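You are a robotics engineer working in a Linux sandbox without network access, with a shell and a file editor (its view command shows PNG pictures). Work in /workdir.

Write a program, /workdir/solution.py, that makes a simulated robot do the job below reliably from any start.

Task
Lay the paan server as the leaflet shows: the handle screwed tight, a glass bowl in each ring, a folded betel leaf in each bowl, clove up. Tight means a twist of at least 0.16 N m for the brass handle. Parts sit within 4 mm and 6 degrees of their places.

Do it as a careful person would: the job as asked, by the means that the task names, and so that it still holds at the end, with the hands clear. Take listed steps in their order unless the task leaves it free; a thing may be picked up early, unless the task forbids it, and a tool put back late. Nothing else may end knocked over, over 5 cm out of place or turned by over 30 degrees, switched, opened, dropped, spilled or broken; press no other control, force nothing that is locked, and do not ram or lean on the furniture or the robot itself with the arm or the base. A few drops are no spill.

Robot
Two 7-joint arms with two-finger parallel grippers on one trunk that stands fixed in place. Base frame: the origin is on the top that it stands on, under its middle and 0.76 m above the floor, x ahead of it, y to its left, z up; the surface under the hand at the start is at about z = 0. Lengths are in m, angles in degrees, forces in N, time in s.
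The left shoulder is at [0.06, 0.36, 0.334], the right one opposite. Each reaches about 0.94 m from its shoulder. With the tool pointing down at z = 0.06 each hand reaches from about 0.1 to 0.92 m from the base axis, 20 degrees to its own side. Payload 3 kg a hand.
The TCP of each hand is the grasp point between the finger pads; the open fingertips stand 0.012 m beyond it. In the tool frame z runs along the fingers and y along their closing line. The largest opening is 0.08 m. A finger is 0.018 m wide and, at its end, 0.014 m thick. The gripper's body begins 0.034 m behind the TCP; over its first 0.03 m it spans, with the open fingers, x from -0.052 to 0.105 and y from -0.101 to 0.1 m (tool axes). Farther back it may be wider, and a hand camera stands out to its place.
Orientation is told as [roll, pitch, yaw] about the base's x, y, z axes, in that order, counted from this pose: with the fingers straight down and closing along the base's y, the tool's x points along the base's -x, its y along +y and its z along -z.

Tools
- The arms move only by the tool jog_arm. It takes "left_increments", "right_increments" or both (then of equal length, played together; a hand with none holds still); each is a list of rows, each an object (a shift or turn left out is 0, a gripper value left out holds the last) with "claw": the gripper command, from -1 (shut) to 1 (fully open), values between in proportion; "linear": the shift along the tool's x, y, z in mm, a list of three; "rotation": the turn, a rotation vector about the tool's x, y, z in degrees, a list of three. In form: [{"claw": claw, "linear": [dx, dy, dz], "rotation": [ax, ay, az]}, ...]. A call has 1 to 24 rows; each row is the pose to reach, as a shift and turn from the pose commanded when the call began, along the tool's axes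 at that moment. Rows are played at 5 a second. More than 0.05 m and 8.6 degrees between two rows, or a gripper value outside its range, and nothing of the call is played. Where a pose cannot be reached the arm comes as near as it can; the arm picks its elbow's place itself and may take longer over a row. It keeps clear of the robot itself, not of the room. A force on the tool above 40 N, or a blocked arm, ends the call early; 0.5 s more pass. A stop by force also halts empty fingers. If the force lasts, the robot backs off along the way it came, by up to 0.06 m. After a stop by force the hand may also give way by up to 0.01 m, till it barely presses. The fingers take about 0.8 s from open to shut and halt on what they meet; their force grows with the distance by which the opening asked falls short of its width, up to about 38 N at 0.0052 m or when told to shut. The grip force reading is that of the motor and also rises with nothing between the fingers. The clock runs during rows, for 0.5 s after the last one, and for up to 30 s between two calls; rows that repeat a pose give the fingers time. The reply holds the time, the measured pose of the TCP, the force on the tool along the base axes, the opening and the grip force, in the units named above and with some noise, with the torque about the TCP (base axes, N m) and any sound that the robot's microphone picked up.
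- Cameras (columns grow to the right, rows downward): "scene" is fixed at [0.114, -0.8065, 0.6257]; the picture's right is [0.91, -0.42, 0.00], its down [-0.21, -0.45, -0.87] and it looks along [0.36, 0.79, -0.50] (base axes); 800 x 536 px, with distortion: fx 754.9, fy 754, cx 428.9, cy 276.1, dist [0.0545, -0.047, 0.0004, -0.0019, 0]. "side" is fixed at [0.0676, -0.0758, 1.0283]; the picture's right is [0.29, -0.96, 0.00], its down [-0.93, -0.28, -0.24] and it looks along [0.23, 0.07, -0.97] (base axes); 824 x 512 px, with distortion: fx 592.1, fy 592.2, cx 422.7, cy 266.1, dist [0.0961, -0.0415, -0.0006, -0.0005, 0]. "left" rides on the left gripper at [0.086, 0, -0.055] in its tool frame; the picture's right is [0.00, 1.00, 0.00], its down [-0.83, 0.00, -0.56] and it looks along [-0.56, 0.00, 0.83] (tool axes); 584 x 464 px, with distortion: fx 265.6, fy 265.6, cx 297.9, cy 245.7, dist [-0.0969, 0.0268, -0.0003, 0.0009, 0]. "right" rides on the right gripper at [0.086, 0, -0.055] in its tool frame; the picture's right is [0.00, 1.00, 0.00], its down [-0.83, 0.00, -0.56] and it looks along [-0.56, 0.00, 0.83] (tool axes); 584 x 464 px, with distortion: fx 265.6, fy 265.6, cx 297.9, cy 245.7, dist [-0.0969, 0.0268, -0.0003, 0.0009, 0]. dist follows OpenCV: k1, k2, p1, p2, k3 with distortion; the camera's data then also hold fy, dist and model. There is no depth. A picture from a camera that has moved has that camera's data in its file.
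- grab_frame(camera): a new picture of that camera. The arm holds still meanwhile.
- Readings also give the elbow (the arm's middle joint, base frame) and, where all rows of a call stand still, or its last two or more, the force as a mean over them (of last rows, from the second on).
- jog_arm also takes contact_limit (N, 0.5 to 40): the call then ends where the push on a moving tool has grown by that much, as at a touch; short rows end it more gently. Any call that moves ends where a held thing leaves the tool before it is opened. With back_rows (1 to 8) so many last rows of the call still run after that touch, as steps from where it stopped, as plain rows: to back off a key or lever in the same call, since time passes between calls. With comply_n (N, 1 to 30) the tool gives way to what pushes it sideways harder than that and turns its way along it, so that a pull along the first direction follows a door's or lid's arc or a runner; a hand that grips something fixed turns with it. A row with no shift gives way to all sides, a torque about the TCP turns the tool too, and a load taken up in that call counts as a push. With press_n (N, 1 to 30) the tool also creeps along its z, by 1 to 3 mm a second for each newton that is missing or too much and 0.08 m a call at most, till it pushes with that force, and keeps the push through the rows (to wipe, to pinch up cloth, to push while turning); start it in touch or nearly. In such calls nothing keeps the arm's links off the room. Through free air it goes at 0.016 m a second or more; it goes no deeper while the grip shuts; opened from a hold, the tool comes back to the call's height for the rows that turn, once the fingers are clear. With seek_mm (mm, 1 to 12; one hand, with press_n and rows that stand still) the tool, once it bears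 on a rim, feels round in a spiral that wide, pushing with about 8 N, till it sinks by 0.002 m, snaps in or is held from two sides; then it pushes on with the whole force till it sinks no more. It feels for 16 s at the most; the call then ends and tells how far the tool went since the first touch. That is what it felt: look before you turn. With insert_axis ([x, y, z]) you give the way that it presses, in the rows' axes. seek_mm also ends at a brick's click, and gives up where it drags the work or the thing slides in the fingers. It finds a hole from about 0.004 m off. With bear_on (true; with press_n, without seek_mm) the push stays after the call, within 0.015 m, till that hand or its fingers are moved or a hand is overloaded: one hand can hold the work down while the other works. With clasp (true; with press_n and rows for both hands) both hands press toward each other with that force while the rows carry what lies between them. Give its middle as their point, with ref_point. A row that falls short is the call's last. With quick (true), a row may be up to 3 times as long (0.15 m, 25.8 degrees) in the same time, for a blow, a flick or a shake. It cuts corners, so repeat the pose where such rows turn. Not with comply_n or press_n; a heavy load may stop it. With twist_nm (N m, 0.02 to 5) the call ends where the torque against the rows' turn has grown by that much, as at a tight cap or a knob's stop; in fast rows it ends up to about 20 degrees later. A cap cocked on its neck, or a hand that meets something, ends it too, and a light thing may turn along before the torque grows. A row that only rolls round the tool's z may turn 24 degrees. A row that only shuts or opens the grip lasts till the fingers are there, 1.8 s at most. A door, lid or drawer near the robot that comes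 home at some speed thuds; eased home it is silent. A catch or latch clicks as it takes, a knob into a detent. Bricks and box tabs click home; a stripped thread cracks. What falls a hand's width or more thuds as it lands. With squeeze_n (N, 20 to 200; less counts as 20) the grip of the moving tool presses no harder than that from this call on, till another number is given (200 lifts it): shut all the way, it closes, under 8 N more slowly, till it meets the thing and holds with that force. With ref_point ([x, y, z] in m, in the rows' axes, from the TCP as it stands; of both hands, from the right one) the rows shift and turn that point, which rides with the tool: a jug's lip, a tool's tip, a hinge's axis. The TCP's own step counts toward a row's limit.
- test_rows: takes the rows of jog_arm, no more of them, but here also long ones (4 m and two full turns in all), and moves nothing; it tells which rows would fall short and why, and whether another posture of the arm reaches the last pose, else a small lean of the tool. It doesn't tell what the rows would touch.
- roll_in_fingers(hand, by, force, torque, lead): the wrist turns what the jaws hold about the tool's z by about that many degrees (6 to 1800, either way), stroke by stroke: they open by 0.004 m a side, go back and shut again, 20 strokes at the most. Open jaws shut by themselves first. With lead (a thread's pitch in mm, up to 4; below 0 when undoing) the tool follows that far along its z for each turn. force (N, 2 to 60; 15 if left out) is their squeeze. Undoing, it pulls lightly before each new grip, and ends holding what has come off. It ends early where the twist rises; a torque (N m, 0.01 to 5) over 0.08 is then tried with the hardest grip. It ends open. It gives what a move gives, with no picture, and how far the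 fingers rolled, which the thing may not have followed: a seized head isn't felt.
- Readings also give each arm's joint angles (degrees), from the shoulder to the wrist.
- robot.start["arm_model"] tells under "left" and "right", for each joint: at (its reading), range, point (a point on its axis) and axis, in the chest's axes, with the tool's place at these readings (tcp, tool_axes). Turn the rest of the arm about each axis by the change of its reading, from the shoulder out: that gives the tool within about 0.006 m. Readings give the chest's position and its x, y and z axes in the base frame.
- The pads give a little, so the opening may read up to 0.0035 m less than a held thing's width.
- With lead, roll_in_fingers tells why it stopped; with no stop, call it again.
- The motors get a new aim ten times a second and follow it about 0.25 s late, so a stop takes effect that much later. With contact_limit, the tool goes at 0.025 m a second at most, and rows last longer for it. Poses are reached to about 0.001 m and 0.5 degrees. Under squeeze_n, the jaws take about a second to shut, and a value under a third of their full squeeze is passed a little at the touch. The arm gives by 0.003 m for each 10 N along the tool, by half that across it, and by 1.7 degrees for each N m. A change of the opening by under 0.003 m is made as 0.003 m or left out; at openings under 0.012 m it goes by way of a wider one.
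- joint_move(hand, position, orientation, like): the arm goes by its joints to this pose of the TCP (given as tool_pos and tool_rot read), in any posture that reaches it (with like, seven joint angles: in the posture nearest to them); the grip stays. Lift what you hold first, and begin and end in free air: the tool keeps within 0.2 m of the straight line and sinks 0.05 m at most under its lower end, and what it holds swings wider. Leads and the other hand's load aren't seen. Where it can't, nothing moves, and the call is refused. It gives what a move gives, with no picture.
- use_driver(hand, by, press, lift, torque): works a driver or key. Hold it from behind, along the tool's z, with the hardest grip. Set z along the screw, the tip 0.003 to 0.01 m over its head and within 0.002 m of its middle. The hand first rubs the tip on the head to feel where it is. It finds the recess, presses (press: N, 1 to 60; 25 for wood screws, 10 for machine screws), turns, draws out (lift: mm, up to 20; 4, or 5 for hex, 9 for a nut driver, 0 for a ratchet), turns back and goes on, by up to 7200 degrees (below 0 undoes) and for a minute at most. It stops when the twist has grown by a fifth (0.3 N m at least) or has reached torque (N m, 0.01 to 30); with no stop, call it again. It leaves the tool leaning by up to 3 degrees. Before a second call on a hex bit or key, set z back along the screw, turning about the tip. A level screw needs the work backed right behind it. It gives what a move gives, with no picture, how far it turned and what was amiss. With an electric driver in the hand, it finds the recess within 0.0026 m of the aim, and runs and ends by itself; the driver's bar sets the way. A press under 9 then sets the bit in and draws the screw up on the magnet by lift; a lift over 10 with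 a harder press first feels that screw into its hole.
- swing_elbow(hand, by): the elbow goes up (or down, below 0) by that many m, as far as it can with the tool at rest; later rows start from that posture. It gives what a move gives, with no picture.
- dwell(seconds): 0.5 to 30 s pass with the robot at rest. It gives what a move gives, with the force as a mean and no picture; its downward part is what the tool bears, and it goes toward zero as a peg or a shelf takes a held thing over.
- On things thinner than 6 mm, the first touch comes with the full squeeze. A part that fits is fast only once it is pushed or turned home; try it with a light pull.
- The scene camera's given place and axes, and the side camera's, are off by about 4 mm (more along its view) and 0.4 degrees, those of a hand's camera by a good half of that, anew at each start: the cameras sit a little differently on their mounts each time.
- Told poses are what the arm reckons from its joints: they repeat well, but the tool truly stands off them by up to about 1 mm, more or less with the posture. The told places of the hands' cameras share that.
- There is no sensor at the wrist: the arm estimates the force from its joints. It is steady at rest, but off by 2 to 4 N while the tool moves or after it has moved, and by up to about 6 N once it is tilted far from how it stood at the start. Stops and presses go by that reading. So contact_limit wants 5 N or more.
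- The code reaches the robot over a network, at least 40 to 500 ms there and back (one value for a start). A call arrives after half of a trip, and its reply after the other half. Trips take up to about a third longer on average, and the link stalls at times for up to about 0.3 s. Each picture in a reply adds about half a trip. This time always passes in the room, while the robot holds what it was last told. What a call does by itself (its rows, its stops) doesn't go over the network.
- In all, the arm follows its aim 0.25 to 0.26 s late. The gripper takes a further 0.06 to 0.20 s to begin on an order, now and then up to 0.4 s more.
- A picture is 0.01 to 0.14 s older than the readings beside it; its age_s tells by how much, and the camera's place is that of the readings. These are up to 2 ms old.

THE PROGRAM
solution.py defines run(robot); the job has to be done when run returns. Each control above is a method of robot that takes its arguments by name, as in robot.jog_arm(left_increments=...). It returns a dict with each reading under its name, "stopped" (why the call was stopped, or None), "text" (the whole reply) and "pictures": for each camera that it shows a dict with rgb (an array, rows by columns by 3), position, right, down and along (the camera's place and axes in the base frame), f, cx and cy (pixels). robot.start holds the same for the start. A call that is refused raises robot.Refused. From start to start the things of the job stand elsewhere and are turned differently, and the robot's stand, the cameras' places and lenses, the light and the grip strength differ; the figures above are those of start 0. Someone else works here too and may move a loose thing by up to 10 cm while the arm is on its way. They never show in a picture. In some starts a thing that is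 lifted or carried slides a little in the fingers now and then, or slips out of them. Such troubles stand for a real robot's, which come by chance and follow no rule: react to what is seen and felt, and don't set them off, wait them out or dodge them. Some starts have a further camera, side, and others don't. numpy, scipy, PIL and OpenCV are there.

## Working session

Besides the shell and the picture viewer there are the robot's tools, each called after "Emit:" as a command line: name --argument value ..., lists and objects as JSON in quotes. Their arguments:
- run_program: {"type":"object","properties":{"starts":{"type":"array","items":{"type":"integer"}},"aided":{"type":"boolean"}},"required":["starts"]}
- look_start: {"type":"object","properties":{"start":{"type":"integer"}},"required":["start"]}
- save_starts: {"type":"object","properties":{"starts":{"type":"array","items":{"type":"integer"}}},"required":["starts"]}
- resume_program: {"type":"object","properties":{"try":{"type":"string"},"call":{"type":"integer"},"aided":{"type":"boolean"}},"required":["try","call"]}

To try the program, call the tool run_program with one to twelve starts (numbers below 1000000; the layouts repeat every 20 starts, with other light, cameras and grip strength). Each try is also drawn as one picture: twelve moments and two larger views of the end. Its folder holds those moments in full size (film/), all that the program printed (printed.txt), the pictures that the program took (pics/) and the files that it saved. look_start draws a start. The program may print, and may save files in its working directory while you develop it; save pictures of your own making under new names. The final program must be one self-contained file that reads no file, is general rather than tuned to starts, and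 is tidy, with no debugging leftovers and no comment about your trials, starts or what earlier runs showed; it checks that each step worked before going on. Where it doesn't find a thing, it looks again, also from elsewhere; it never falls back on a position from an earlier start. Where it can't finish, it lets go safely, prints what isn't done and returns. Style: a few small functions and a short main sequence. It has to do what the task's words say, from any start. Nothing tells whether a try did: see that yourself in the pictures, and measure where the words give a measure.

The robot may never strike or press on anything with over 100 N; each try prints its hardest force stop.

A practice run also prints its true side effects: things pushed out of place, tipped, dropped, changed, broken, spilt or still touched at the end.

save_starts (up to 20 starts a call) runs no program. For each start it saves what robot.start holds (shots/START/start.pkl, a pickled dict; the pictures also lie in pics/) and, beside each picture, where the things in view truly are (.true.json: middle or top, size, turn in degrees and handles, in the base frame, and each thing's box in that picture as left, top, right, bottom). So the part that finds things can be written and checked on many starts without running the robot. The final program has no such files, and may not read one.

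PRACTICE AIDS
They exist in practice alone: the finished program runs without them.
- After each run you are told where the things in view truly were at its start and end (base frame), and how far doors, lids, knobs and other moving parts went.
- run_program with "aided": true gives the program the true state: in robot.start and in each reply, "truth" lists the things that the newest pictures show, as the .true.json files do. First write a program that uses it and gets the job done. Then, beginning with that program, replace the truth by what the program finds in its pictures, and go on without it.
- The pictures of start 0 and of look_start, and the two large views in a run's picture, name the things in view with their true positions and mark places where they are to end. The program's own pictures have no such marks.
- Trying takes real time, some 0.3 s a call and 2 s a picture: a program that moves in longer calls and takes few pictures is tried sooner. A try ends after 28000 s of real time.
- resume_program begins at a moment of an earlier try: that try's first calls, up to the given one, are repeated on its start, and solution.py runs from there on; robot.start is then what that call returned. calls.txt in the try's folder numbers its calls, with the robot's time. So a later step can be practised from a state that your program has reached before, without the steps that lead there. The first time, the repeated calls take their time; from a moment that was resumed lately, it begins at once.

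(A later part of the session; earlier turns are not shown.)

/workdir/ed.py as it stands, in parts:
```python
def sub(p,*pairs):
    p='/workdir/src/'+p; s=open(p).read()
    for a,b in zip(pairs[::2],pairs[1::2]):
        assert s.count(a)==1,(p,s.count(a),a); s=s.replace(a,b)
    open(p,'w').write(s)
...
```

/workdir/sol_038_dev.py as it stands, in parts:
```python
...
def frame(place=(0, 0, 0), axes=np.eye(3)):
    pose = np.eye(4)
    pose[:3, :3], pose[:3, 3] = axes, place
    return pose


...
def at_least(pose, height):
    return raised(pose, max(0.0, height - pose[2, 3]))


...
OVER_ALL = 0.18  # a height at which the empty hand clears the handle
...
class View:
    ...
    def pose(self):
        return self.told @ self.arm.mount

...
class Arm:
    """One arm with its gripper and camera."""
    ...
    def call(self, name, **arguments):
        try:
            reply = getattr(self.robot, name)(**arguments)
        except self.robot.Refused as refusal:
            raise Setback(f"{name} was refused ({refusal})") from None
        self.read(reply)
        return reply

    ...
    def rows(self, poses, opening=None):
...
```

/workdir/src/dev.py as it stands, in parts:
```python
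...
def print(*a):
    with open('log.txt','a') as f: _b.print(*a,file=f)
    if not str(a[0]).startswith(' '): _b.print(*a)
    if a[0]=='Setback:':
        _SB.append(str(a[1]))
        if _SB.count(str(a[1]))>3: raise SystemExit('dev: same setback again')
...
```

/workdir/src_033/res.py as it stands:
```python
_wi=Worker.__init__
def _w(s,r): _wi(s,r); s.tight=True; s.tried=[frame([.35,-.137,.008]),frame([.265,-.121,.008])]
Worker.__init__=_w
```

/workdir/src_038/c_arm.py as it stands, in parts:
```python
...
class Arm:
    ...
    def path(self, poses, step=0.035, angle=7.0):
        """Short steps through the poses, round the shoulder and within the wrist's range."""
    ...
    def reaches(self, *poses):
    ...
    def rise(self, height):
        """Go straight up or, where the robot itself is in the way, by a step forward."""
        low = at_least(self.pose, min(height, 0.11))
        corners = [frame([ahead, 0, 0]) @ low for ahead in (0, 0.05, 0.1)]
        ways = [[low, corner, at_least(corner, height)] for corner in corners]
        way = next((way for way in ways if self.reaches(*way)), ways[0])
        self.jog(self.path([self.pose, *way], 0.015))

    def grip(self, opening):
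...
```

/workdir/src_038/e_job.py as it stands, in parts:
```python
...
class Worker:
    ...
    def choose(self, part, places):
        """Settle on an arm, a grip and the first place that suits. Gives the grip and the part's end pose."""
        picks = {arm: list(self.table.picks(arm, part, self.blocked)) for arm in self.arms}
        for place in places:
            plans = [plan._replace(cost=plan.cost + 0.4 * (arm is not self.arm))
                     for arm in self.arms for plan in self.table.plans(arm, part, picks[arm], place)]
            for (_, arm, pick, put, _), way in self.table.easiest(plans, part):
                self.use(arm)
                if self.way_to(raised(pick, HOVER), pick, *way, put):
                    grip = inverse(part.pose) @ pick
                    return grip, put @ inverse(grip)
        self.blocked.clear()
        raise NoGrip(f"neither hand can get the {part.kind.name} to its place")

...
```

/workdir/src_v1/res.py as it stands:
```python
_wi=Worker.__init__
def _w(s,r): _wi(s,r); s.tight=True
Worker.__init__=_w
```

```bash
cd /workdir && cat src/b_view.py src/b_see.py
```

```text
# ---------------------------------------------------------------- pictures

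class View:
    """A picture from a hand's camera, with maps of its brass, its green and what the hand hides."""

    def __init__(self, picture, arm):
        self.arm, self.tool = arm, arm.pose
        axes = Rotation.from_matrix(np.c_[picture["right"], picture["down"], picture["along"]])
        self.told = frame(picture["position"], axes.as_matrix())
        self.focal = np.array([picture["f"], picture.get("fy", picture["f"])])
        self.middle = np.array([picture["cx"], picture["cy"]])
        self.distortion = np.array(picture.get("dist", np.zeros(5)), float)
        rgb = cv2.GaussianBlur(picture["rgb"].astype(np.float32), (0, 0), 0.6)
        red, green, blue = cv2.split(rgb / self.cast(rgb))
        bright = np.maximum(red, green) + 12
        warm, yellow = (red - green) / bright, (green - blue) / bright
        hue, strength = np.degrees(np.arctan2(warm, yellow)), np.hypot(warm, yellow)
        self.shade = np.log(green + 20)
        self.green = np.clip((-warm - 0.25 * np.abs(yellow)) / 0.17, 0, 1)
        self.brass = np.clip((strength - 0.08) / 0.26, 0, 1) * np.exp(-((hue - 23) / 17) ** 4)
        self.free = np.ones(rgb.shape[:2], np.float32)
        for side in (-1, 1):
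            for piece in finger(arm.opening):
                self.paint(self.free, carried(self.tool, piece * [1, side, 1]), 0)
        self.free[int(self.project(carried(self.tool, [0.02, 0, -0.034]))[1]):] = 0
        self.free = cv2.erode(self.free, np.ones((11, 11)), borderValue=0)

    @staticmethod
    def cast(rgb):
        """The tint that the picture gives to grey things."""
        colours = rgb[::4, ::4].reshape(-1, 3) + 1
        colours = colours / colours.mean(1, keepdims=True)
        tint = np.median(rgb[-12:].reshape(-1, 3) + 1, 0)
        tint /= tint.mean()
        for _ in range(4):
            weights = np.exp(-((colours - tint) ** 2).sum(1) / 0.005) + 1e-9
            tint = np.average(colours, 0, weights)
        return tint.astype(np.float32)

    @property
    def pose(self):
        return self.told @ self.arm.mount

    def project(self, points):
        pose = self.pose
        local = (np.asarray(points) - pose[:3, 3]) @ pose[:3, :3]
        x, y = np.moveaxis(np.clip(local[..., :2] / np.maximum(local[..., 2:], 1e-3), -3, 3), -1, 0)
        k1, k2, p1, p2, k3 = self.distortion
        r = x * x + y * y
        gain = 1 + r * (k1 + r * (k2 + r * k3)) + 2 * (p1 * y + p2 * x)
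        gain = np.where(r < 2.5, gain, 1)
        return np.stack([x * gain + p2 * r, y * gain + p1 * r], -1) * self.focal + self.middle

    def on_level(self, pixels, height):
        """Where the rays through these pixels meet a level."""
        plain = (np.reshape(pixels, (-1, 1, 2)) - self.middle) / self.focal
        plain = cv2.undistortPoints(plain, np.eye(3), self.distortion)[:, 0]
        pose = self.pose
        rays = np.c_[plain, np.ones(len(plain))] @ pose[:3, :3].T
        return pose[:3, 3] + rays * (height - pose[2, 3]) / np.minimum(rays[:, 2:], -1e-3)

    def sample(self, image, pixels):
        pixels = np.asarray(pixels, np.float32)
        rows = pixels.reshape(-1, pixels.shape[-2], 2)
        return cv2.remap(image, rows, None, cv2.INTER_LINEAR).reshape(pixels.shape[:-1])

    def shows(self, points):
        return self.sample(self.free, self.project(points)) > 0.99

    def scale(self, point):
        """Pixels for each metre at that place."""
        return self.focal[0] / max((point - self.pose[:3, 3]) @ self.pose[:3, 2], 0.02)

    def paint(self, image, points, value):
        cv2.fillConvexPoly(image, cv2.convexHull(np.rint(self.project(points)).astype(np.int32)), value)

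    def without(self, server):
        """The same view with the server's own brass left out, so that the handle stands clear of it."""
        other = copy.copy(self)
        other.free = self.free.copy()
        other.paint(other.free, carried(server, circle(0.016, RING_FOOT)), 0)
        for ring in SERVER.pieces:
            for foot, top in zip(*np.split(self.project(carried(server, ring)).astype(int), 2)):
                cv2.line(other.free, foot.tolist(), top.tolist(), 0, 10)
        return other


# ---------------------------------------------------------------- fitting shapes to pictures

UPRIGHT = (30, 30, 0, 0, 0, 30)  # how far a pose may be off: in mm along, in degrees about x, y, z
LYING = (30, 30, 8, 15, 15, 40)
Fit = namedtuple("Fit", "pose match")


def square_to(loop):
    """Unit vectors across a closed line of pixels."""
    across = (np.roll(loop, -1, 0) - np.roll(loop, 1, 0))[:, ::-1] * [1, -1]
    return across / (np.linalg.norm(across, axis=1, keepdims=True) + 1e-9)


def outline(view, shape, pose, count=60):
    """The shape's points on its visible silhouette, their pixels and the ways out from there."""
    covered, parts = np.zeros_like(view.free), []
    for piece in shape.pieces:
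        pixels = view.project(carried(pose, piece))
        order = cv2.convexHull(pixels.astype(np.float32), returnPoints=False)[:, 0]
        loop = np.c_[piece, pixels][np.r_[order, order[0]]]
        walked = np.r_[0, np.cumsum(np.linalg.norm(np.diff(loop[:, 3:], axis=0), axis=1))]
        stops = np.linspace(0, walked[-1], count, endpoint=False)
        even = np.array([np.interp(stops, walked, column) for column in loop.T]).T
        parts.append(np.c_[even, square_to(even[:, 3:])])
        view.paint(covered, carried(pose, piece), 1)
    points, pixels, out = np.split(np.vstack(parts), [3, 5], 1)
    keep = (view.sample(covered, pixels + 2.5 * out) < 0.5) & (view.sample(view.free, pixels) > 0.99)
    return points[keep], pixels[keep], out[keep]


def edges(view, shape, pose, reach):
    """Pair the silhouette with the places near it where the shape's colour ends."""
    points, pixels, out = outline(view, shape, pose)
    if not len(points):
        return points, pixels, out, np.zeros(0, bool)
    span = 3 + reach * view.scale(carried(pose, points.mean(0)))
    steps = np.arange(-span - 2, span + 2, 0.5)
    lines = pixels[:, None] + steps[:, None] * out[:, None]
    colour, shade = view.sample(getattr(view, shape.colour), lines), view.sample(view.shade, lines)
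    fall = np.maximum(colour[:, :-8] - colour[:, 8:], 0)
    sharp = np.abs(shade[:, 3:-5] - shade[:, 5:-3]) + np.maximum(colour[:, 3:-5] - colour[:, 5:-3], 0)
    steps = steps[4:-4]
    weights = (fall * sharp * np.exp(-0.5 * (steps / span) ** 2)) ** 2 + 1e-12
    weights *= np.abs(steps - steps[weights.argmax(1), None]) <= 1.5
    shift = weights @ steps / weights.sum(1)
    return points, pixels + shift[:, None] * out, out, (weights * fall).sum(1) > 0.25 * weights.sum(1)


def rim_edges(view, shape, pose, reach):
    """Pair a glass rim with the thin dark line near it."""
    points = shape.pieces[0]
    pixels = view.project(carried(pose, points))
    out, scale = square_to(pixels), np.array([view.scale(point) for point in carried(pose, points)])
    steps = np.arange(-reach - 0.005, reach + 0.005, 0.0004)
    lines = pixels[:, None] + steps[:, None] * (scale[:, None] * out)[:, None]
    by_hand = carried(inverse(view.tool) @ pose, points)
    free = (view.sample(view.free, pixels) > 0.99) | np.all(np.abs(by_hand - [0.03, 0, 0]) < [0.018, 0.04, 0.03], 1)
    shade = view.sample(view.shade, lines)
    free &= view.sample(view.brass, lines).min(1) < 0.6
    dark = np.tanh(8 * (shade[:, :-12] - shade[:, 6:-6])) + np.tanh(8 * (shade[:, 12:] - shade[:, 6:-6]))
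    dark = ndimage.gaussian_filter(dark * free[:, None], (2.5, 1), mode=("wrap", "nearest"))
    best = np.argmax(dark * np.exp(-0.3 * (steps[6:-6] / steps[-7]) ** 2), 1)
    rows = np.arange(len(points))
    return [column[free] for column in (points, lines[rows, best + 6], out, dark[rows, best] > 0.5)]


def fit(views, shape, guess, slack, reach=0.006, calibrate=False):
    """Move a shape till its silhouette suits the pictures; on request, also the camera's mount."""
    arm, pair = views[0].arm, rim_edges if shape.colour == BOWL.colour else edges
    slack = np.r_[slack, 0.5, np.array([2.5, 2.5, 3.5, 0.3, 0.3, 0.3]) * calibrate]
    values, loose = np.zeros(13), slack > 0

    def misses(unknown):
        values[loose] = unknown
        if calibrate:
            arm.mount = nudge(values[7:])
        pose = guess @ nudge(values[:6])
        return np.concatenate([np.where(found, ((view.project(carried(pose, points)) - pixels) * out)
                                        .sum(1) - values[6], 9)
                               for view, (points, pixels, out, found) in zip(views, pairs)])

    def cost(unknown):
        miss = misses(unknown)
        return np.r_[miss / (1 + (miss / softness) ** 2) ** 0.35, 2 * unknown / slack[loose]]

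    for part, softness in ((1, 6), (0.7, 3), (0.4, 1.5), (0.15, 1), (0.05, 0.7)):
        pairs = [pair(view, shape, guess @ nudge(values[:6]), reach * part) for view in views]
        left = misses(least_squares(cost, values[loose], max_nfev=8).x)
    return Fit(guess @ nudge(values[:6]), (np.abs(left) < 1.5).sum() / max(len(left), 20))


# ---------------------------------------------------------------- finding things

class Chart:
    """A level square of the table, onto which pictures are laid."""

    def __init__(self, middle, half, cell):
        steps = np.arange(-int(half / cell), int(half / cell) + 1) * cell
        self.middle, self.cell = np.asarray(middle)[:2], cell
        self.places = np.dstack(np.meshgrid(steps, steps, indexing="ij")) + self.middle

    def of(self, view, image, height):
        points = np.dstack([self.places, np.full(self.places.shape[:2], height)])
        return view.sample(image, view.project(points))

    def blend(self, views, images, height):
        total = sum(self.of(view, image * view.free, height) for view, image in zip(views, images))
        return total / np.maximum(sum(self.of(view, view.free, height) for view in views), 1)

    def peaks(self, score, within, floor, spacing, most):
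        """The best places and their scores, each well away from the others."""
        score, found = score * (np.linalg.norm(self.places - self.middle, axis=2) < within), []
        while len(found) < most and score.max() > floor:
            place = self.places[np.unravel_index(score.argmax(), score.shape)]
            found.append((place, score.max()))
            score[np.linalg.norm(self.places - place, axis=2) < spacing] = floor
        return found


def find_brass(views, shape, core, beside, stances, slack, near, within):
    """Fit a shape wherever its core points fall on brass and the points beside it do not."""
    chart, layers, guesses = Chart(near, within + 0.11, 0.003), {}, []
    weights = np.r_[np.full(len(core), 1 / len(core)), np.full(len(beside), -1 / len(beside))]
    for stance in stances:
        probes, score = carried(stance, np.r_[core, beside]), 0
        for height in set(probes[:, 2].round(2)):
            if height not in layers:
                layers[height] = chart.blend(views, [view.brass for view in views], height)
            on_level = weights * (probes[:, 2].round(2) == height)
            stencil = np.histogram2d(*probes[:, :2].T, np.arange(-45.5, 46) * chart.cell, weights=on_level)[0]
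            score = score + cv2.filter2D(layers[height], -1, stencil, borderType=cv2.BORDER_CONSTANT)
        guesses += [(value, frame([*place, 0]) @ stance)
                    for place, value in chart.peaks(score, within, 0.15, 0.03, 3)]
    guesses.sort(key=lambda guess: -guess[0])
    return best_of(fit(views, shape, guess, slack) for _, guess in guesses[:3])


def best_of(fits):
    return max(fits, key=lambda found: found.match, default=Fit(None, 0))


def find_server(views, near, within):
    """The server, known by its three brass rings."""
    core, inside, outside = (np.vstack([carried(seat, circle(radius, 0.012, 60))
                                        for seat in ring_seats(np.eye(4))]) for radius in (0.041, 0.025, 0.055))
    stances = [frame(axes=turn(yaw)) for yaw in range(-60, 60, 5)]
    return find_brass(views, SERVER, core, np.r_[inside, outside], stances, UPRIGHT, near, within)


def find_handle(views, near, within):
    """The handle, standing or else lying."""
    core = np.outer([0.005, 0.012, 0.04, 0.06, 0.08, 0.104, 0.11, 0.118], [0, 0, 1])
    beside = np.r_[core + [0, 0.027, 0], core - [0, 0.027, 0]]
    standing = [frame([0, 0, BOARD_TOP]), frame([0, 0, HANDLE_SEAT])]
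    found = find_brass(views, HANDLE, core, beside, standing, (30, 30, 4, 1, 1, 0), near, within)
    if found.match > 0.6:
        return found
    lying = [frame([0, 0, 0.02], turn(yaw, 90)) @ frame([0, 0, -0.06]) for yaw in range(0, 360, 8)]
    return best_of([found, find_brass(views, HANDLE, core, beside, lying, (10, 30, 30, 20, 10, 0), near, within)])


def grain(shade):
    """The way that edges and dark lines run at each cell, as a complex number of twice that angle."""
    smooth = cv2.GaussianBlur(shade, (0, 0), 0.8)
    down, across = np.gradient(smooth - cv2.GaussianBlur(shade, (0, 0), 3))
    xx, yy, xy = (cv2.Sobel(smooth, -1, *order) / 4 for order in ((0, 2), (2, 0), (1, 1)))
    edge, line = (down + 1j * across) ** 2, xx - yy + 2j * xy
    dark = np.clip((xx + yy) / (np.abs(line) + 1e-6), 0, 1)
    return edge / (np.abs(edge) + 0.012 ** 2) + dark * line / (np.abs(line) + 0.015)


def find_rims(views, radius, middle, spread, count):
    """Rims of that size, the plainest first. Each comes from many guesses, of which the best are varied again.

    A guess is a place and a rotation vector in radians; the spread tells how far these may be off the middle.
    """
    grains = [ndimage.gaussian_filter(grain(view.shade) * view.free * (1 - view.brass), 0.8) for view in views]
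    chance = np.random.default_rng(0)

    def score(rims):
        points = rims[:, None, :3] + circle(radius) @ Rotation.from_rotvec(-rims[:, 3:]).as_matrix()
        total, seen = 0, 0
        for view, ways in zip(views, grains):
            pixels = view.project(points)
            along = (np.roll(pixels, -1, 1) - np.roll(pixels, 1, 1)) @ [1, 1j]
            columns, rows = np.clip(np.rint(pixels).astype(int), 0, np.flip(ways.shape) - 1).T
            total += np.real(ways[rows, columns].T * np.exp(2j * np.angle(along)))
            seen += view.free[rows, columns].T
        return np.sort((total / np.maximum(seen, 2)).reshape(-1, 8, 3).mean(2))[:, :6].mean(1)

    guesses = np.r_[middle, 0, 0, 0] + chance.uniform(-1, 1, (count, 6)) * spread
    guesses = guesses[np.argsort(-np.hstack([score(some) for some in np.split(guesses, count // 1000)]))]
    jolts = np.outer(np.arange(8) / 4, np.minimum(spread, [0.0015, 0.0015, 0.002, 0.05, 0.05, 0]))
    for _ in range(7):
        rims = guesses
        for keep in count // np.array([75, 150, 250, 400, 700, 1000, 1000]):
            rims = (rims[:keep, None] + chance.normal(size=(keep, 8, 6)) * jolts).reshape(-1, 6)
            rims = rims[np.argsort(-score(rims))]
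        yield Fit(frame(rims[0, :3], Rotation.from_rotvec(rims[0, 3:]).as_matrix()), score(rims[:1])[0])
        guesses = guesses[np.linalg.norm(guesses[:, :2] - rims[0, :2], axis=1) > 1.5 * radius]


def find_bowls(views, near):
    """Glass bowls, also ones that lean on an edge."""
    for rim, _ in find_rims(views, RIM_RADIUS, [*near, RIM_HEIGHT + 0.01], (0.26, 0.33, 0.011, 0.55, 0.55, 0), 150000):
        found = fit(views, BOWL, rim @ frame([0, 0, -RIM_HEIGHT]), (10, 10, 10, 15, 15, 0), 0.003)
        flat = fit(views, BOWL, frame(rim[:3, 3] - [0, 0, RIM_HEIGHT]), (10, 10, 10, 0, 0, 0), 0.003)
        if found.match > 0.64:
            yield flat.pose if tilt(found.pose) < 6 or flat.match > found.match - 0.07 else found.pose


def find_cups(views, near):
    rims = find_rims(views, CUP_RADIUS, [*near, CUP_HEIGHT], (0.3, 0.45, 0, 0, 0, 0), 30000)
    return [raised(rim, -CUP_HEIGHT) for rim, score in rims if score > 0.52]


def flat_leaf(pose, server):
    """The pose of a leaf that has settled from this one: in a bowl, or on the plate, a board or the table."""
    middle = frame(carried(pose, [0, 0, LEAF_WAIST]), turn(bearing(pose[:, 0])))
    level = BOARD_TOP * (middle[2, 3] > LEAF_WAIST + 0.005)
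    if apart(middle, server) < PLATE_RADIUS:
        level = PLATE_TOP + BOWL_FLOOR * any(apart(middle, seat) < RING_RADIUS for seat in ring_seats(server))
    return raised(middle, level - middle[2, 3])


def fit_leaf(views, server, middle):
    """A leaf about that point, tilted or on its edge if it doesn't lie flat. Which face has the clove is left open."""
    def near(middle, axes):
        return fit(views, LEAF, frame(middle, axes) @ frame([0, 0, -LEAF_WAIST]), LYING, 0.01)

    found = best_of(near(middle, turn(yaw)) for yaw in (0, 40, -40))
    for lean, way in itertools.product((45, 90), range(0, 360, 45)):
        if found.match < 0.85:
            found = best_of([found, near([*carried(found.pose, [0, 0, LEAF_WAIST])[:2], middle[2]], turn(way, -lean))])
    pose = found.pose @ OVERTURNED if tilt(found.pose) > 90 else found.pose
    flat = fit(views, LEAF, flat_leaf(pose, server), UPRIGHT)
    return flat if tilt(pose) < 12 or flat.match > found.match - 0.05 else fit(views, LEAF, pose, LYING)


def find_leaves(views, server, near, within):
    """Fit a folded leaf to each green patch of about its size, the likeliest first."""
    chart = Chart(near, within + 0.04, 0.002)
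    radii = np.linalg.norm(Chart((0, 0), 0.04, chart.cell).places, axis=2)
    core, beside = radii < 0.015, (radii > 0.03) & (radii < 0.04)
    green = chart.blend(views, [view.green for view in views], 0.025)
    score = cv2.filter2D(green, -1, core / core.sum() - beside / beside.sum())
    return (fit_leaf(views, server, [*place, 0.023]) for place, _ in chart.peaks(score, within, 0.4, 0.03, 7))


def shows_leaf(view, leaf, before):
    """Whether the picture is green where a leaf at that pose shows, and one at the pose before it doesn't."""
    patch = np.zeros_like(view.free)
    view.paint(patch, carried(leaf, LEAF.pieces[0]), 1)
    view.paint(patch, carried(before, LEAF.pieces[0]), 0)
    green = view.green[patch * view.free > 0] > 0.3
    return green.sum() >= 0.3 * len(green) - 15


def facing(view, leaf):
    """How squarely a leaf turns its top (1) or its underside (-1) to the camera."""
    toward = view.pose[:3, 3] - leaf[:3, 3]
    return leaf[:3, 2] @ toward / np.linalg.norm(toward)


def shows_clove(view, leaf):
    """Whether a dull spot stands out of the green where a leaf at that pose has its clove."""
    spots = view.project(carried(leaf, lathe((0.001, CLOVE_HEAD), (0.0025, CLOVE_HEAD), count=12)))
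    around = view.project(carried(leaf, circle(0.008, LEAF_TOP)))
    dull = view.sample(view.shade, spots) < np.median(view.sample(view.shade, around)) + 0.25
    return np.mean(dull & (view.sample(view.green, spots) < 0.4)) > 0.15


def with_clove(views, leaf):
    """That pose or the overturned one, whichever puts the clove where the pictures have it."""
    view = max(views, key=lambda one: abs(facing(one, leaf)))
    front = leaf if facing(view, leaf) > 0 else leaf @ OVERTURNED
    return front if shows_clove(view, front) else front @ OVERTURNED


def find_stand(views, server):
    """How far ahead the leaflet's stand begins: its plain lower margin ends the cloth's pattern."""
    chart = Chart(server[:2, 3] + [0.26, -0.06], 0.13, 0.002)
    busy = [np.abs(np.gradient(chart.of(view, view.shade, 0.005), axis=1)) for view in views]
    seen = [chart.of(view, view.free, 0.005) for view in views]
    busy = np.sum(np.minimum(busy, 0.06) * seen, (0, 2)) / (np.sum(seen, (0, 2)) + 1)
    drop = [busy[row - 10:row].mean() / (busy[row:row + 6].mean() + 0.005) for row in range(10, len(busy) - 25)]
    return chart.places[10 + np.argmax(drop), 0, 0]


def find_held(view, shape, grip, slack):
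    """A part between the fingers, where it may have slid or swung since the tool had that pose on it."""
    held = shape._replace(pieces=[carried(inverse(grip), piece) for piece in shape.pieces])
    found = fit([view], held, view.tool, slack, 0.004)
    for slide, swing in [(0.8, 0), (1.7, 0), (0.3, 2), (0.3, -2), (1, 4.5), (1, -4.5)]:
        if found.match < 0.8:
            guess = view.tool @ nudge(np.multiply([0, 0, slide, 0, swing, 0], slack))
            slipped = fit([view], held, guess, slack, 0.004)
            found = slipped if slipped.match > found.match + 0.08 else found
    return found._replace(pose=found.pose @ inverse(grip))
```

```bash
cd /workdir && cat build.sh && cat src/res.py && cat > src/x7.py <<'E'


def run(robot):
    a = Arm(robot, "left")
    np.set_printoptions(suppress=True, precision=3)
    print(a.joints, robot.start["left_elbow"], a.pose[:3, 3], robot.start["left_tool_rot"])
    def probe():
        for d in ([0,0,0.03],[0,0,0.08],[0,0,0.22],[0.03,0,0.05],[0,-0.03,0.05],[0,0.03,0.05],[-0.03,0,0.05]):
            t = robot.test_rows(**a.rows([frame(d) @ a.pose]))["text"]
            print('  ', d, t[:150])
    probe()
    for by in (0.1, 0.2):
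        try:
            r = a.call("swing_elbow", hand="left", by=by)
            print(r["text"][:200].replace("\n", " | "), a.joints, r["left_elbow"], a.pose[:3, 3])
        except Setback as e:
            print(e)
        probe()
E
sh build.sh x7.py
```

```text
cd /workdir/src; cat a_geo.py a_shape.py b_view.py b_see.py c_arm.py d_plan.py e_job.py "$@" > ../solution.py; python3 -m py_compile ../solution.py; wc -l ../solution.py
_wi=Worker.__init__
def _w(s,r): _wi(s,r); s.tight=True; s.tried=[frame([*p,.008]) for p in ((.237,.35),(.355,.35),(.473,.35),(.2,-.077),(.309,-.02))]
Worker.__init__=_w
1395 ../solution.py
```

Emit:
resume_program --try "039_start7" --call 271

```text
start 7: the program ran to its end; ended at 504 s after 23 calls; force stops 0; side effects: none; picture: runs/040_start7/film.png
truly, at the start (base frame, m): paan server middle [0.305, 0.055, 0.016], turned -90.0 degrees; glass serving bowl middle [0.199, 0.244, 0.035], turned -87.0 degrees; folded betel leaf middle [0.242, -0.148, 0.02], turned -65.0 degrees; glass serving bowl middle [0.317, 0.25, 0.035], turned -47.0 degrees; folded betel leaf middle [0.319, -0.133, 0.02], turned -18.0 degrees; glass serving bowl middle [0.434, 0.256, 0.035], turned -7.0 degrees; folded betel leaf middle [0.459, -0.077, 0.018], turned -38.0 degrees; brass handle middle [0.47, -0.138, 0.071], turned -90.0 degrees; lid middle [0.6, -0.38, 0.093], turned -102.0 degrees; leaflet middle [0.638, -0.016, 0.133], turned -91.0 degrees; honey jar middle [0.6, -0.38, 0.048], turned -102.0 degrees; lid middle [0.56, -0.55, 0.059], turned -12.0 degrees; steel cup of cardamom pods middle [0.415, -0.335, 0.02], turned -90.0 degrees; steel cup of rock sugar middle [0.47, -0.255, 0.02], turned -90.0 degrees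; food box middle [0.56, -0.55, 0.03], turned -12.0 degrees; steel cup of fennel seeds middle [0.38, -0.25, 0.02], turned -90.0 degrees
truly, at the end (base frame, m): paan server middle [0.305, 0.055, 0.016], turned -90.0 degrees; glass serving bowl middle [0.273, -0.001, 0.043], turned -102.0 degrees; folded betel leaf middle [0.273, 0.105, 0.033], turned -91.0 degrees; glass serving bowl middle [0.368, 0.053, 0.043], turned -60.0 degrees; folded betel leaf middle [0.319, -0.133, 0.02], turned -18.0 degrees; glass serving bowl middle [0.273, 0.11, 0.043], turned 7.0 degrees; folded betel leaf middle [0.459, -0.077, 0.018], turned -38.0 degrees; brass handle middle [0.305, 0.055, 0.082], turned -57.0 degrees; bowl board middle [0.317, 0.25, 0.004], turned -87.0 degrees; leaf board middle [0.355, -0.138, 0.01], turned -90.0 degrees; fresh betel leaf middle [0.397, 0.416, 0.005], its own corners [[0.359, 0.455, 0.005], [0.345, 0.406, 0.006], [0.402, 0.39, 0.005], [0.416, 0.437, 0.004]], 100% lying open; fresh betel leaf middle [0.321, 0.455, 0.005], its own corners [[0.297, 0.398, 0.004], [0.355, 0.404, 0.005], [0.325, 0.52, 0.004], [0.321, 0.52, 0.004]], 100% lying open; side plate middle [0.31, -0.535, 0.01], turned -90.0 degrees; steel thali middle [0.37, 0.46, 0.012], turned -90.0 degrees; lid middle [0.56, -0.55, 0.059], turned -12.0 degrees; leaflet middle [0.638, -0.016, 0.133], turned -91.0 degrees
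other posture of the arm reaches th
clock: 502.2 | left_tool_pos: [0.2724, 0.1095, 0.0996] | left_tool_rot: [0.0, 0.0, 160.1] | left_force: [1.6, -0.9, -0.2] | left_torque: [0.01, 0.16, -0.17] | left_grip_width: 0.0127 | left_grasp_force: 0.0 | left_ [-56.7, 64.9, 85.8, 161.2, -85.3, 65.0, -97.4] [0.2869, 0.5561, 0.4631] [0.272 0.11  0.1  ]
   [0, 0, 0.03] left hand would fall short: row 1 (row 1: the arm would meet the robot's body; short by 0.026 m and 0.0 degrees; another posture of the arm reaches th
   [0, 0, 0.08] left hand would fall short: row 1 (row 1: the arm would meet the robot's body; short by 0.076 m and 0.0 degrees; another posture of the arm reaches th
   [0, 0, 0.22] left hand would fall short: row 1 (row 1: the arm would meet the robot's body; short by 0.217 m and 0.0 degrees; another posture of the arm reaches th
   [0.03, 0, 0.05] every row is in reach
   [0, -0.03, 0.05] every row is in reach
   [0, 0.03, 0.05] left hand would fall short: row 1 (row 1: the arm would meet the robot's body; short by 0.058 m and 0.0 degrees; another posture of the arm reaches th
   [-0.03, 0, 0.05] left hand would fall short: row 1 (row 1: the arm would meet the robot's body; short by 0.057 m and 0.0 degrees; another posture of the arm reaches th
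clock: 503.4 | left_tool_pos: [0.2725, 0.1097, 0.0996] | left_tool_rot: [0.0, 0.1, 160.1] | left_force: [1.5, -0.8, -0.5] | left_torque: [0.0, 0.1, -0.14] | left_grip_width: 0.0127 | left_grasp_force: 0.2 | left_jo [-56.4, 60.9, 86.0, 161.3, -83.6, 61.3, -97.7] [0.2831, 0.5469, 0.4829] [0.273 0.11  0.1  ]
   [0, 0, 0.03] left hand would fall short: row 1 (row 1: the arm would meet the robot's body; short by 0.029 m and 0.0 degrees; another posture of the arm reaches th
   [0, 0, 0.08] left hand would fall short: row 1 (row 1: the arm would meet the robot's body; short by 0.079 m and 0.0 degrees; another posture of the arm reaches th
   [0, 0, 0.22] left hand would fall short: row 1 (row 1: the arm would meet the robot's body; short by 0.219 m and 0.0 degrees; another posture of the arm reaches th
   [0.03, 0, 0.05] every row is in reach
   [0, -0.03, 0.05] every row is in reach
   [0, 0.03, 0.05] left hand would fall short: row 1 (row 1: the arm would meet the robot's body; short by 0.058 m and 0.0 degrees; another posture of the arm reaches th
   [-0.03, 0, 0.05] left hand would fall short: row 1 (row 1: the arm would meet the robot's body; short by 0.058 m and 0.0 degrees; another posture of the arm reaches th
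```

```bash
cd /workdir && cat ed.py && python3 - <<'E'
from ed import *
sub('src/c_arm.py','''        """Go straight up or, where the robot itself is in the way, by a step forward."""
        low = at_least(self.pose, min(height, 0.11))
        corners = [frame([ahead, 0, 0]) @ low for ahead in (0, 0.05, 0.1)]
        ways = [[low, corner, at_least(corner, height)] for corner in corners]
        way = next((way for way in ways if self.reaches(*way)), ways[0])
        self.jog(self.path([self.pose, *way], 0.015))
''','''        """Go straight up or, while the robot itself is in the way, by steps that slant forward."""
        for _ in range(12):
            top = at_least(self.pose, height)
            steps = [frame([ahead, 0, 0.03 - ahead]) @ self.pose for ahead in (0, 0.01, 0.02, 0.03)]
            goal = next(filter(self.reaches, [top, *steps]), top)
            self.jog(self.path([self.pose, goal], 0.015))
            if goal is top:
                return
''')
sub('src/e_job.py','pick, *way, put):','pick, *way, put, at_least(put, OVER_ALL)):')
E
cat > src/x7.py <<'E'


def run(robot):
    a = Arm(robot, "left")
    np.set_printoptions(suppress=True, precision=3)
    j = a.jog
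    def jog(*x, **k):
        r = j(*x, **k); print(r, a.pose[:3, 3], a.joints); return r
    a.jog = jog
    a.rise(0.33)
E
sh build.sh x7.py
```

```text
def sub(p,*pairs):
    p='/workdir/src/'+p; s=open(p).read()
    for a,b in zip(pairs[::2],pairs[1::2]):
        assert s.count(a)==1,(p,s.count(a),a); s=s.replace(a,b)
    open(p,'w').write(s)
def between(p,a,b,new):
    p='/workdir/src/'+p; s=open(p).read(); i=s.index(a); j=s.index(b,i+1) if b else len(s)
    open(p,'w').write(s[:i]+new+s[j:])
1387 ../solution.pyTraceback (most recent call last):
  File "<stdin>", line 2, in <module>
  File "/workdir/ed.py", line 2, in sub
    p='/workdir/src/'+p; s=open(p).read()
                           ~~~~^^^
FileNotFoundError: [Errno 2] No such file or directory: '/workdir/src/src/c_arm.py'
```

Emit:
resume_program --try "039_start7" --call 271

```text
start 7: the program ran to its end; ended at 502 s after 4 calls; force stops 0; side effects: none; picture: runs/041_start7/film.png
truly, at the start (base frame, m): paan server middle [0.305, 0.055, 0.016], turned -90.0 degrees; glass serving bowl middle [0.199, 0.244, 0.035], turned -87.0 degrees; folded betel leaf middle [0.242, -0.148, 0.02], turned -65.0 degrees; glass serving bowl middle [0.317, 0.25, 0.035], turned -47.0 degrees; folded betel leaf middle [0.319, -0.133, 0.02], turned -18.0 degrees; glass serving bowl middle [0.434, 0.256, 0.035], turned -7.0 degrees; folded betel leaf middle [0.459, -0.077, 0.018], turned -38.0 degrees; brass handle middle [0.47, -0.138, 0.071], turned -90.0 degrees; lid middle [0.6, -0.38, 0.093], turned -102.0 degrees; leaflet middle [0.638, -0.016, 0.133], turned -91.0 degrees; honey jar middle [0.6, -0.38, 0.048], turned -102.0 degrees; lid middle [0.56, -0.55, 0.059], turned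 -12.0 degrees; steel cup of cardamom pods middle [0.415, -0.335, 0.02], turned -90.0 degrees; steel cup of rock sugar middle [0.47, -0.255, 0.02], turned -90.0 degrees; food box middle [0.56, -0.55, 0.03], turned -12.0 degrees; steel cup of fennel seeds middle [0.38, -0.25, 0.02], turned -90.0 degrees
truly, at the end (base frame, m): paan server middle [0.305, 0.055, 0.016], turned -90.0 degrees; glass serving bowl middle [0.273, -0.001, 0.043], turned -102.0 degrees; folded betel leaf middle [0.273, 0.105, 0.033], turned -91.0 degrees; glass serving bowl middle [0.368, 0.053, 0.043], turned -60.0 degrees; folded betel leaf middle [0.319, -0.133, 0.02], turned -18.0 degrees; glass serving bowl middle [0.273, 0.11, 0.043], turned 7.0 degrees; folded betel leaf middle [0.459, -0.077, 0.018], turned -38.0 degrees; brass handle middle [0.305, 0.055, 0.082], turned -57.0 degrees; bowl board middle [0.317, 0.25, 0.004], turned -87.0 degrees; leaf board middle [0.355, -0.138, 0.01], turned -90.0 degrees; fresh betel leaf middle [0.397, 0.416, 0.005], its own corners [[0.359, 0.455, 0.005], [0.345, 0.406, 0.006], [0.402, 0.39, 0.005], [0.416, 0.437, 0.004]], 100% lying open; fresh betel leaf middle [0.321, 0.455, 0.005], its own corners [[0.297, 0.398, 0.004], [0.355, 0.404, 0.005], [0.325, 0.52, 0.004], [0.321, 0.52, 0.004]], 100% lying open; side plate middle [0.31, -0.535, 0.01], turned -90.0 degrees; lid middle [0.56, -0.55, 0.059], turned -12.0 degrees; steel thali middle [0.37, 0.46, 0.012], turned -90.0 degrees; leaflet middle [0.638, -0.016, 0.133], turned -91.0 degrees
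out of reach [0.272 0.11  0.104] [-58.2, 81.8, 85.9, 161.2, -91.2, 80.9, -97.1]
```

```bash
cd /workdir && python3 - <<'E'
from ed import *
sub('c_arm.py','''        """Go straight up or, where the robot itself is in the way, by a step forward."""
        low = at_least(self.pose, min(height, 0.11))
        corners = [frame([ahead, 0, 0]) @ low for ahead in (0, 0.05, 0.1)]
        ways = [[low, corner, at_least(corner, height)] for corner in corners]
        way = next((way for way in ways if self.reaches(*way)), ways[0])
        self.jog(self.path([self.pose, *way], 0.015))
''','''        """Go straight up or, while the robot itself is in the way, by steps that slant forward."""
        for _ in range(12):
            top = at_least(self.pose, height)
            steps = [frame([ahead, 0, 0.03 - ahead]) @ self.pose for ahead in (0, 0.01, 0.02, 0.03)]
            goal = next(filter(self.reaches, [top, *steps]), top)
            self.jog(self.path([self.pose, goal], 0.015))
            if goal is top:
                return
''')
sub('e_job.py','pick, *way, put):','pick, *way, put, at_least(put, OVER_ALL)):')
E
sh build.sh x7.py
```

```text
1389 ../solution.py
```

Emit:
resume_program --try "039_start7" --call 271

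```text
start 7: the program ran to its end; ended at 505 s after 6 calls; force stops 0; side effects: none; picture: runs/042_start7/film.png
truly, at the start (base frame, m): paan server middle [0.305, 0.055, 0.016], turned -90.0 degrees; glass serving bowl middle [0.199, 0.244, 0.035], turned -87.0 degrees; folded betel leaf middle [0.242, -0.148, 0.02], turned -65.0 degrees; glass serving bowl middle [0.317, 0.25, 0.035], turned -47.0 degrees; folded betel leaf middle [0.319, -0.133, 0.02], turned -18.0 degrees; glass serving bowl middle [0.434, 0.256, 0.035], turned -7.0 degrees; folded betel leaf middle [0.459, -0.077, 0.018], turned -38.0 degrees; brass handle middle [0.47, -0.138, 0.071], turned -90.0 degrees; lid middle [0.6, -0.38, 0.093], turned -102.0 degrees; leaflet middle [0.638, -0.016, 0.133], turned -91.0 degrees; honey jar middle [0.6, -0.38, 0.048], turned -102.0 degrees; lid middle [0.56, -0.55, 0.059], turned -12.0 degrees; steel cup of cardamom pods middle [0.415, -0.335, 0.02], turned -90.0 degrees; steel cup of rock sugar middle [0.47, -0.255, 0.02], turned -90.0 degrees; food box middle [0.56, -0.55, 0.03], turned -12.0 degrees; steel cup of fennel seeds middle [0.38, -0.25, 0.02], turned -90.0 degrees
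truly, at the end (base frame, m): paan server middle [0.305, 0.055, 0.016], turned -90.0 degrees; glass serving bowl middle [0.273, -0.001, 0.043], turned -102.0 degrees; folded betel leaf middle [0.273, 0.105, 0.033], turned -91.0 degrees; glass serving bowl middle [0.368, 0.053, 0.043], turned -60.0 degrees; folded betel leaf middle [0.319, -0.133, 0.02], turned -18.0 degrees; glass serving bowl middle [0.273, 0.11, 0.043], turned 7.0 degrees; folded betel leaf middle [0.459, -0.077, 0.018], turned -38.0 degrees; brass handle middle [0.305, 0.055, 0.082], turned -57.0 degrees; bowl board middle [0.317, 0.25, 0.004], turned -87.0 degrees; side plate middle [0.31, -0.535, 0.01], turned -90.0 degrees; lid middle [0.56, -0.55, 0.059], turned -12.0 degrees; food box middle [0.56, -0.55, 0.03], turned -12.0 degrees; leaf board middle [0.355, -0.138, 0.01], turned -90.0 degrees; lid middle [0.6, -0.38, 0.093], turned -102.0 degrees; leaflet middle [0.638, -0.016, 0.133], turned -91.0 degrees
None [0.282 0.11  0.12 ] [-58.9, 82.6, 89.0, 160.3, -88.4, 82.7, -98.7]
None [0.282 0.11  0.33 ] [-57.8, 78.7, 125.4, 149.5, -53.7, 96.9, -102.4]
```

```bash
cd /workdir && python3 - <<'E'
from ed import *
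sub('e_job.py','pick, *way, put, at_least(put, OVER_ALL)):','pick, *way, put):')
E
for d in runs/*; do f=$d/log.txt; [ -f $f ] || continue; if ! grep -q "dropped" $f && grep -q "Setback" $f; then n=${d#runs/}; [ ${n%%_*} -ge 20 ] && echo "$n: $(grep Setback $f | cut -c10-90 | tr '\n' ';' | cut -c1-260)"; fi; done; ls -d runs/0[2-3]* | wc -l
```

```text
020_start26: the leaf is not where it was expected;the leaf is not where it was expected;there is no clear way for the left hand;there is no clear way for the left hand;there is no clear way for the left hand;there is no clear way for the left hand;
021_start26: neither hand can get the leaf to its place;
022_start30: there is no clear way for the right hand;there is no clear way for the right hand;there is no clear way for the right hand;there is no clear way for the right hand;
022_start33: a leaf does not stay in its place;there is no clear way for the left hand;there is no clear way for the left hand;there is no clear way for the left hand;there is no clear way for the left hand;
022_start41: a bowl shows no leaf with its clove up;a bowl shows no leaf with its clove up;a bowl shows no leaf with its clove up;a bowl shows no leaf with its clove up;
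022_start45: there is no clear way for the right hand;there is no clear way for the right hand;there is no clear way for the right hand;there is no clear way for the right hand;
023_start22: the leaf is not where it was expected;
023_start30: the leaf is not in the fingers;
023_start46: neither hand can get the leaf to its place;neither hand can get the leaf to its place;neither hand can get the leaf to its place;neither hand can get the leaf to its place;
023_start52: the leaf is not in the fingers;a leaf does not show its clove;a leaf does not show its clove;a leaf does not show its clove;a leaf does not show its clove;
025_start64: the server has moved;
025_start68: the leaf is not in the fingers;a leaf is not where it was expected;a leaf is not in sight;a leaf is not where it was expected;a leaf is not in sight;the leaf has moved;a leaf is not in sight;
025_start69: the leaf is not in the fingers;
030_start84: the server has moved;the server has moved;neither hand can get the bowl to its place;neither hand can get the bowl to its place;neither hand can get the bowl to its place;the right hand did not get there (out of reach);neither hand can get the bowl to its plac
032_start104: the server has moved;the server has moved;
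032_start107: the leaf is not where it was expected;the leaf is not where it was expected;the leaf is not where it was expected;a leaf does not stay in its place;a leaf does not stay in its place;the server has moved;a leaf does not stay in its place;
032_start110: the leaf is not in the fingers;the leaf is not in the fingers;the leaf is not in the fingers;neither hand can get the leaf to its place;neither hand can get the leaf to its place;neither hand can get the leaf to its place;a leaf is not where it was expected;ne
035_start112: the leaf is not in the fingers;
035_start114: the left hand did not get there (out of reach);
035_start116: the right hand did not get there (stopped in row 5 (right hand): the held thing l;the handle is not in the fingers;
035_start119: the leaf is not where it was expected;
036_start16: the fingers met something beside the bowl;
037_start110: the right hand did not get there (out of reach);the leaf is not where it was expected;the leaf is not where it was expected;the fingers met something beside the leaf;the fingers met something beside the leaf;the leaf is not where it was expected;the fingers me
038_start126: the leaf is not where it was expected;
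117
```

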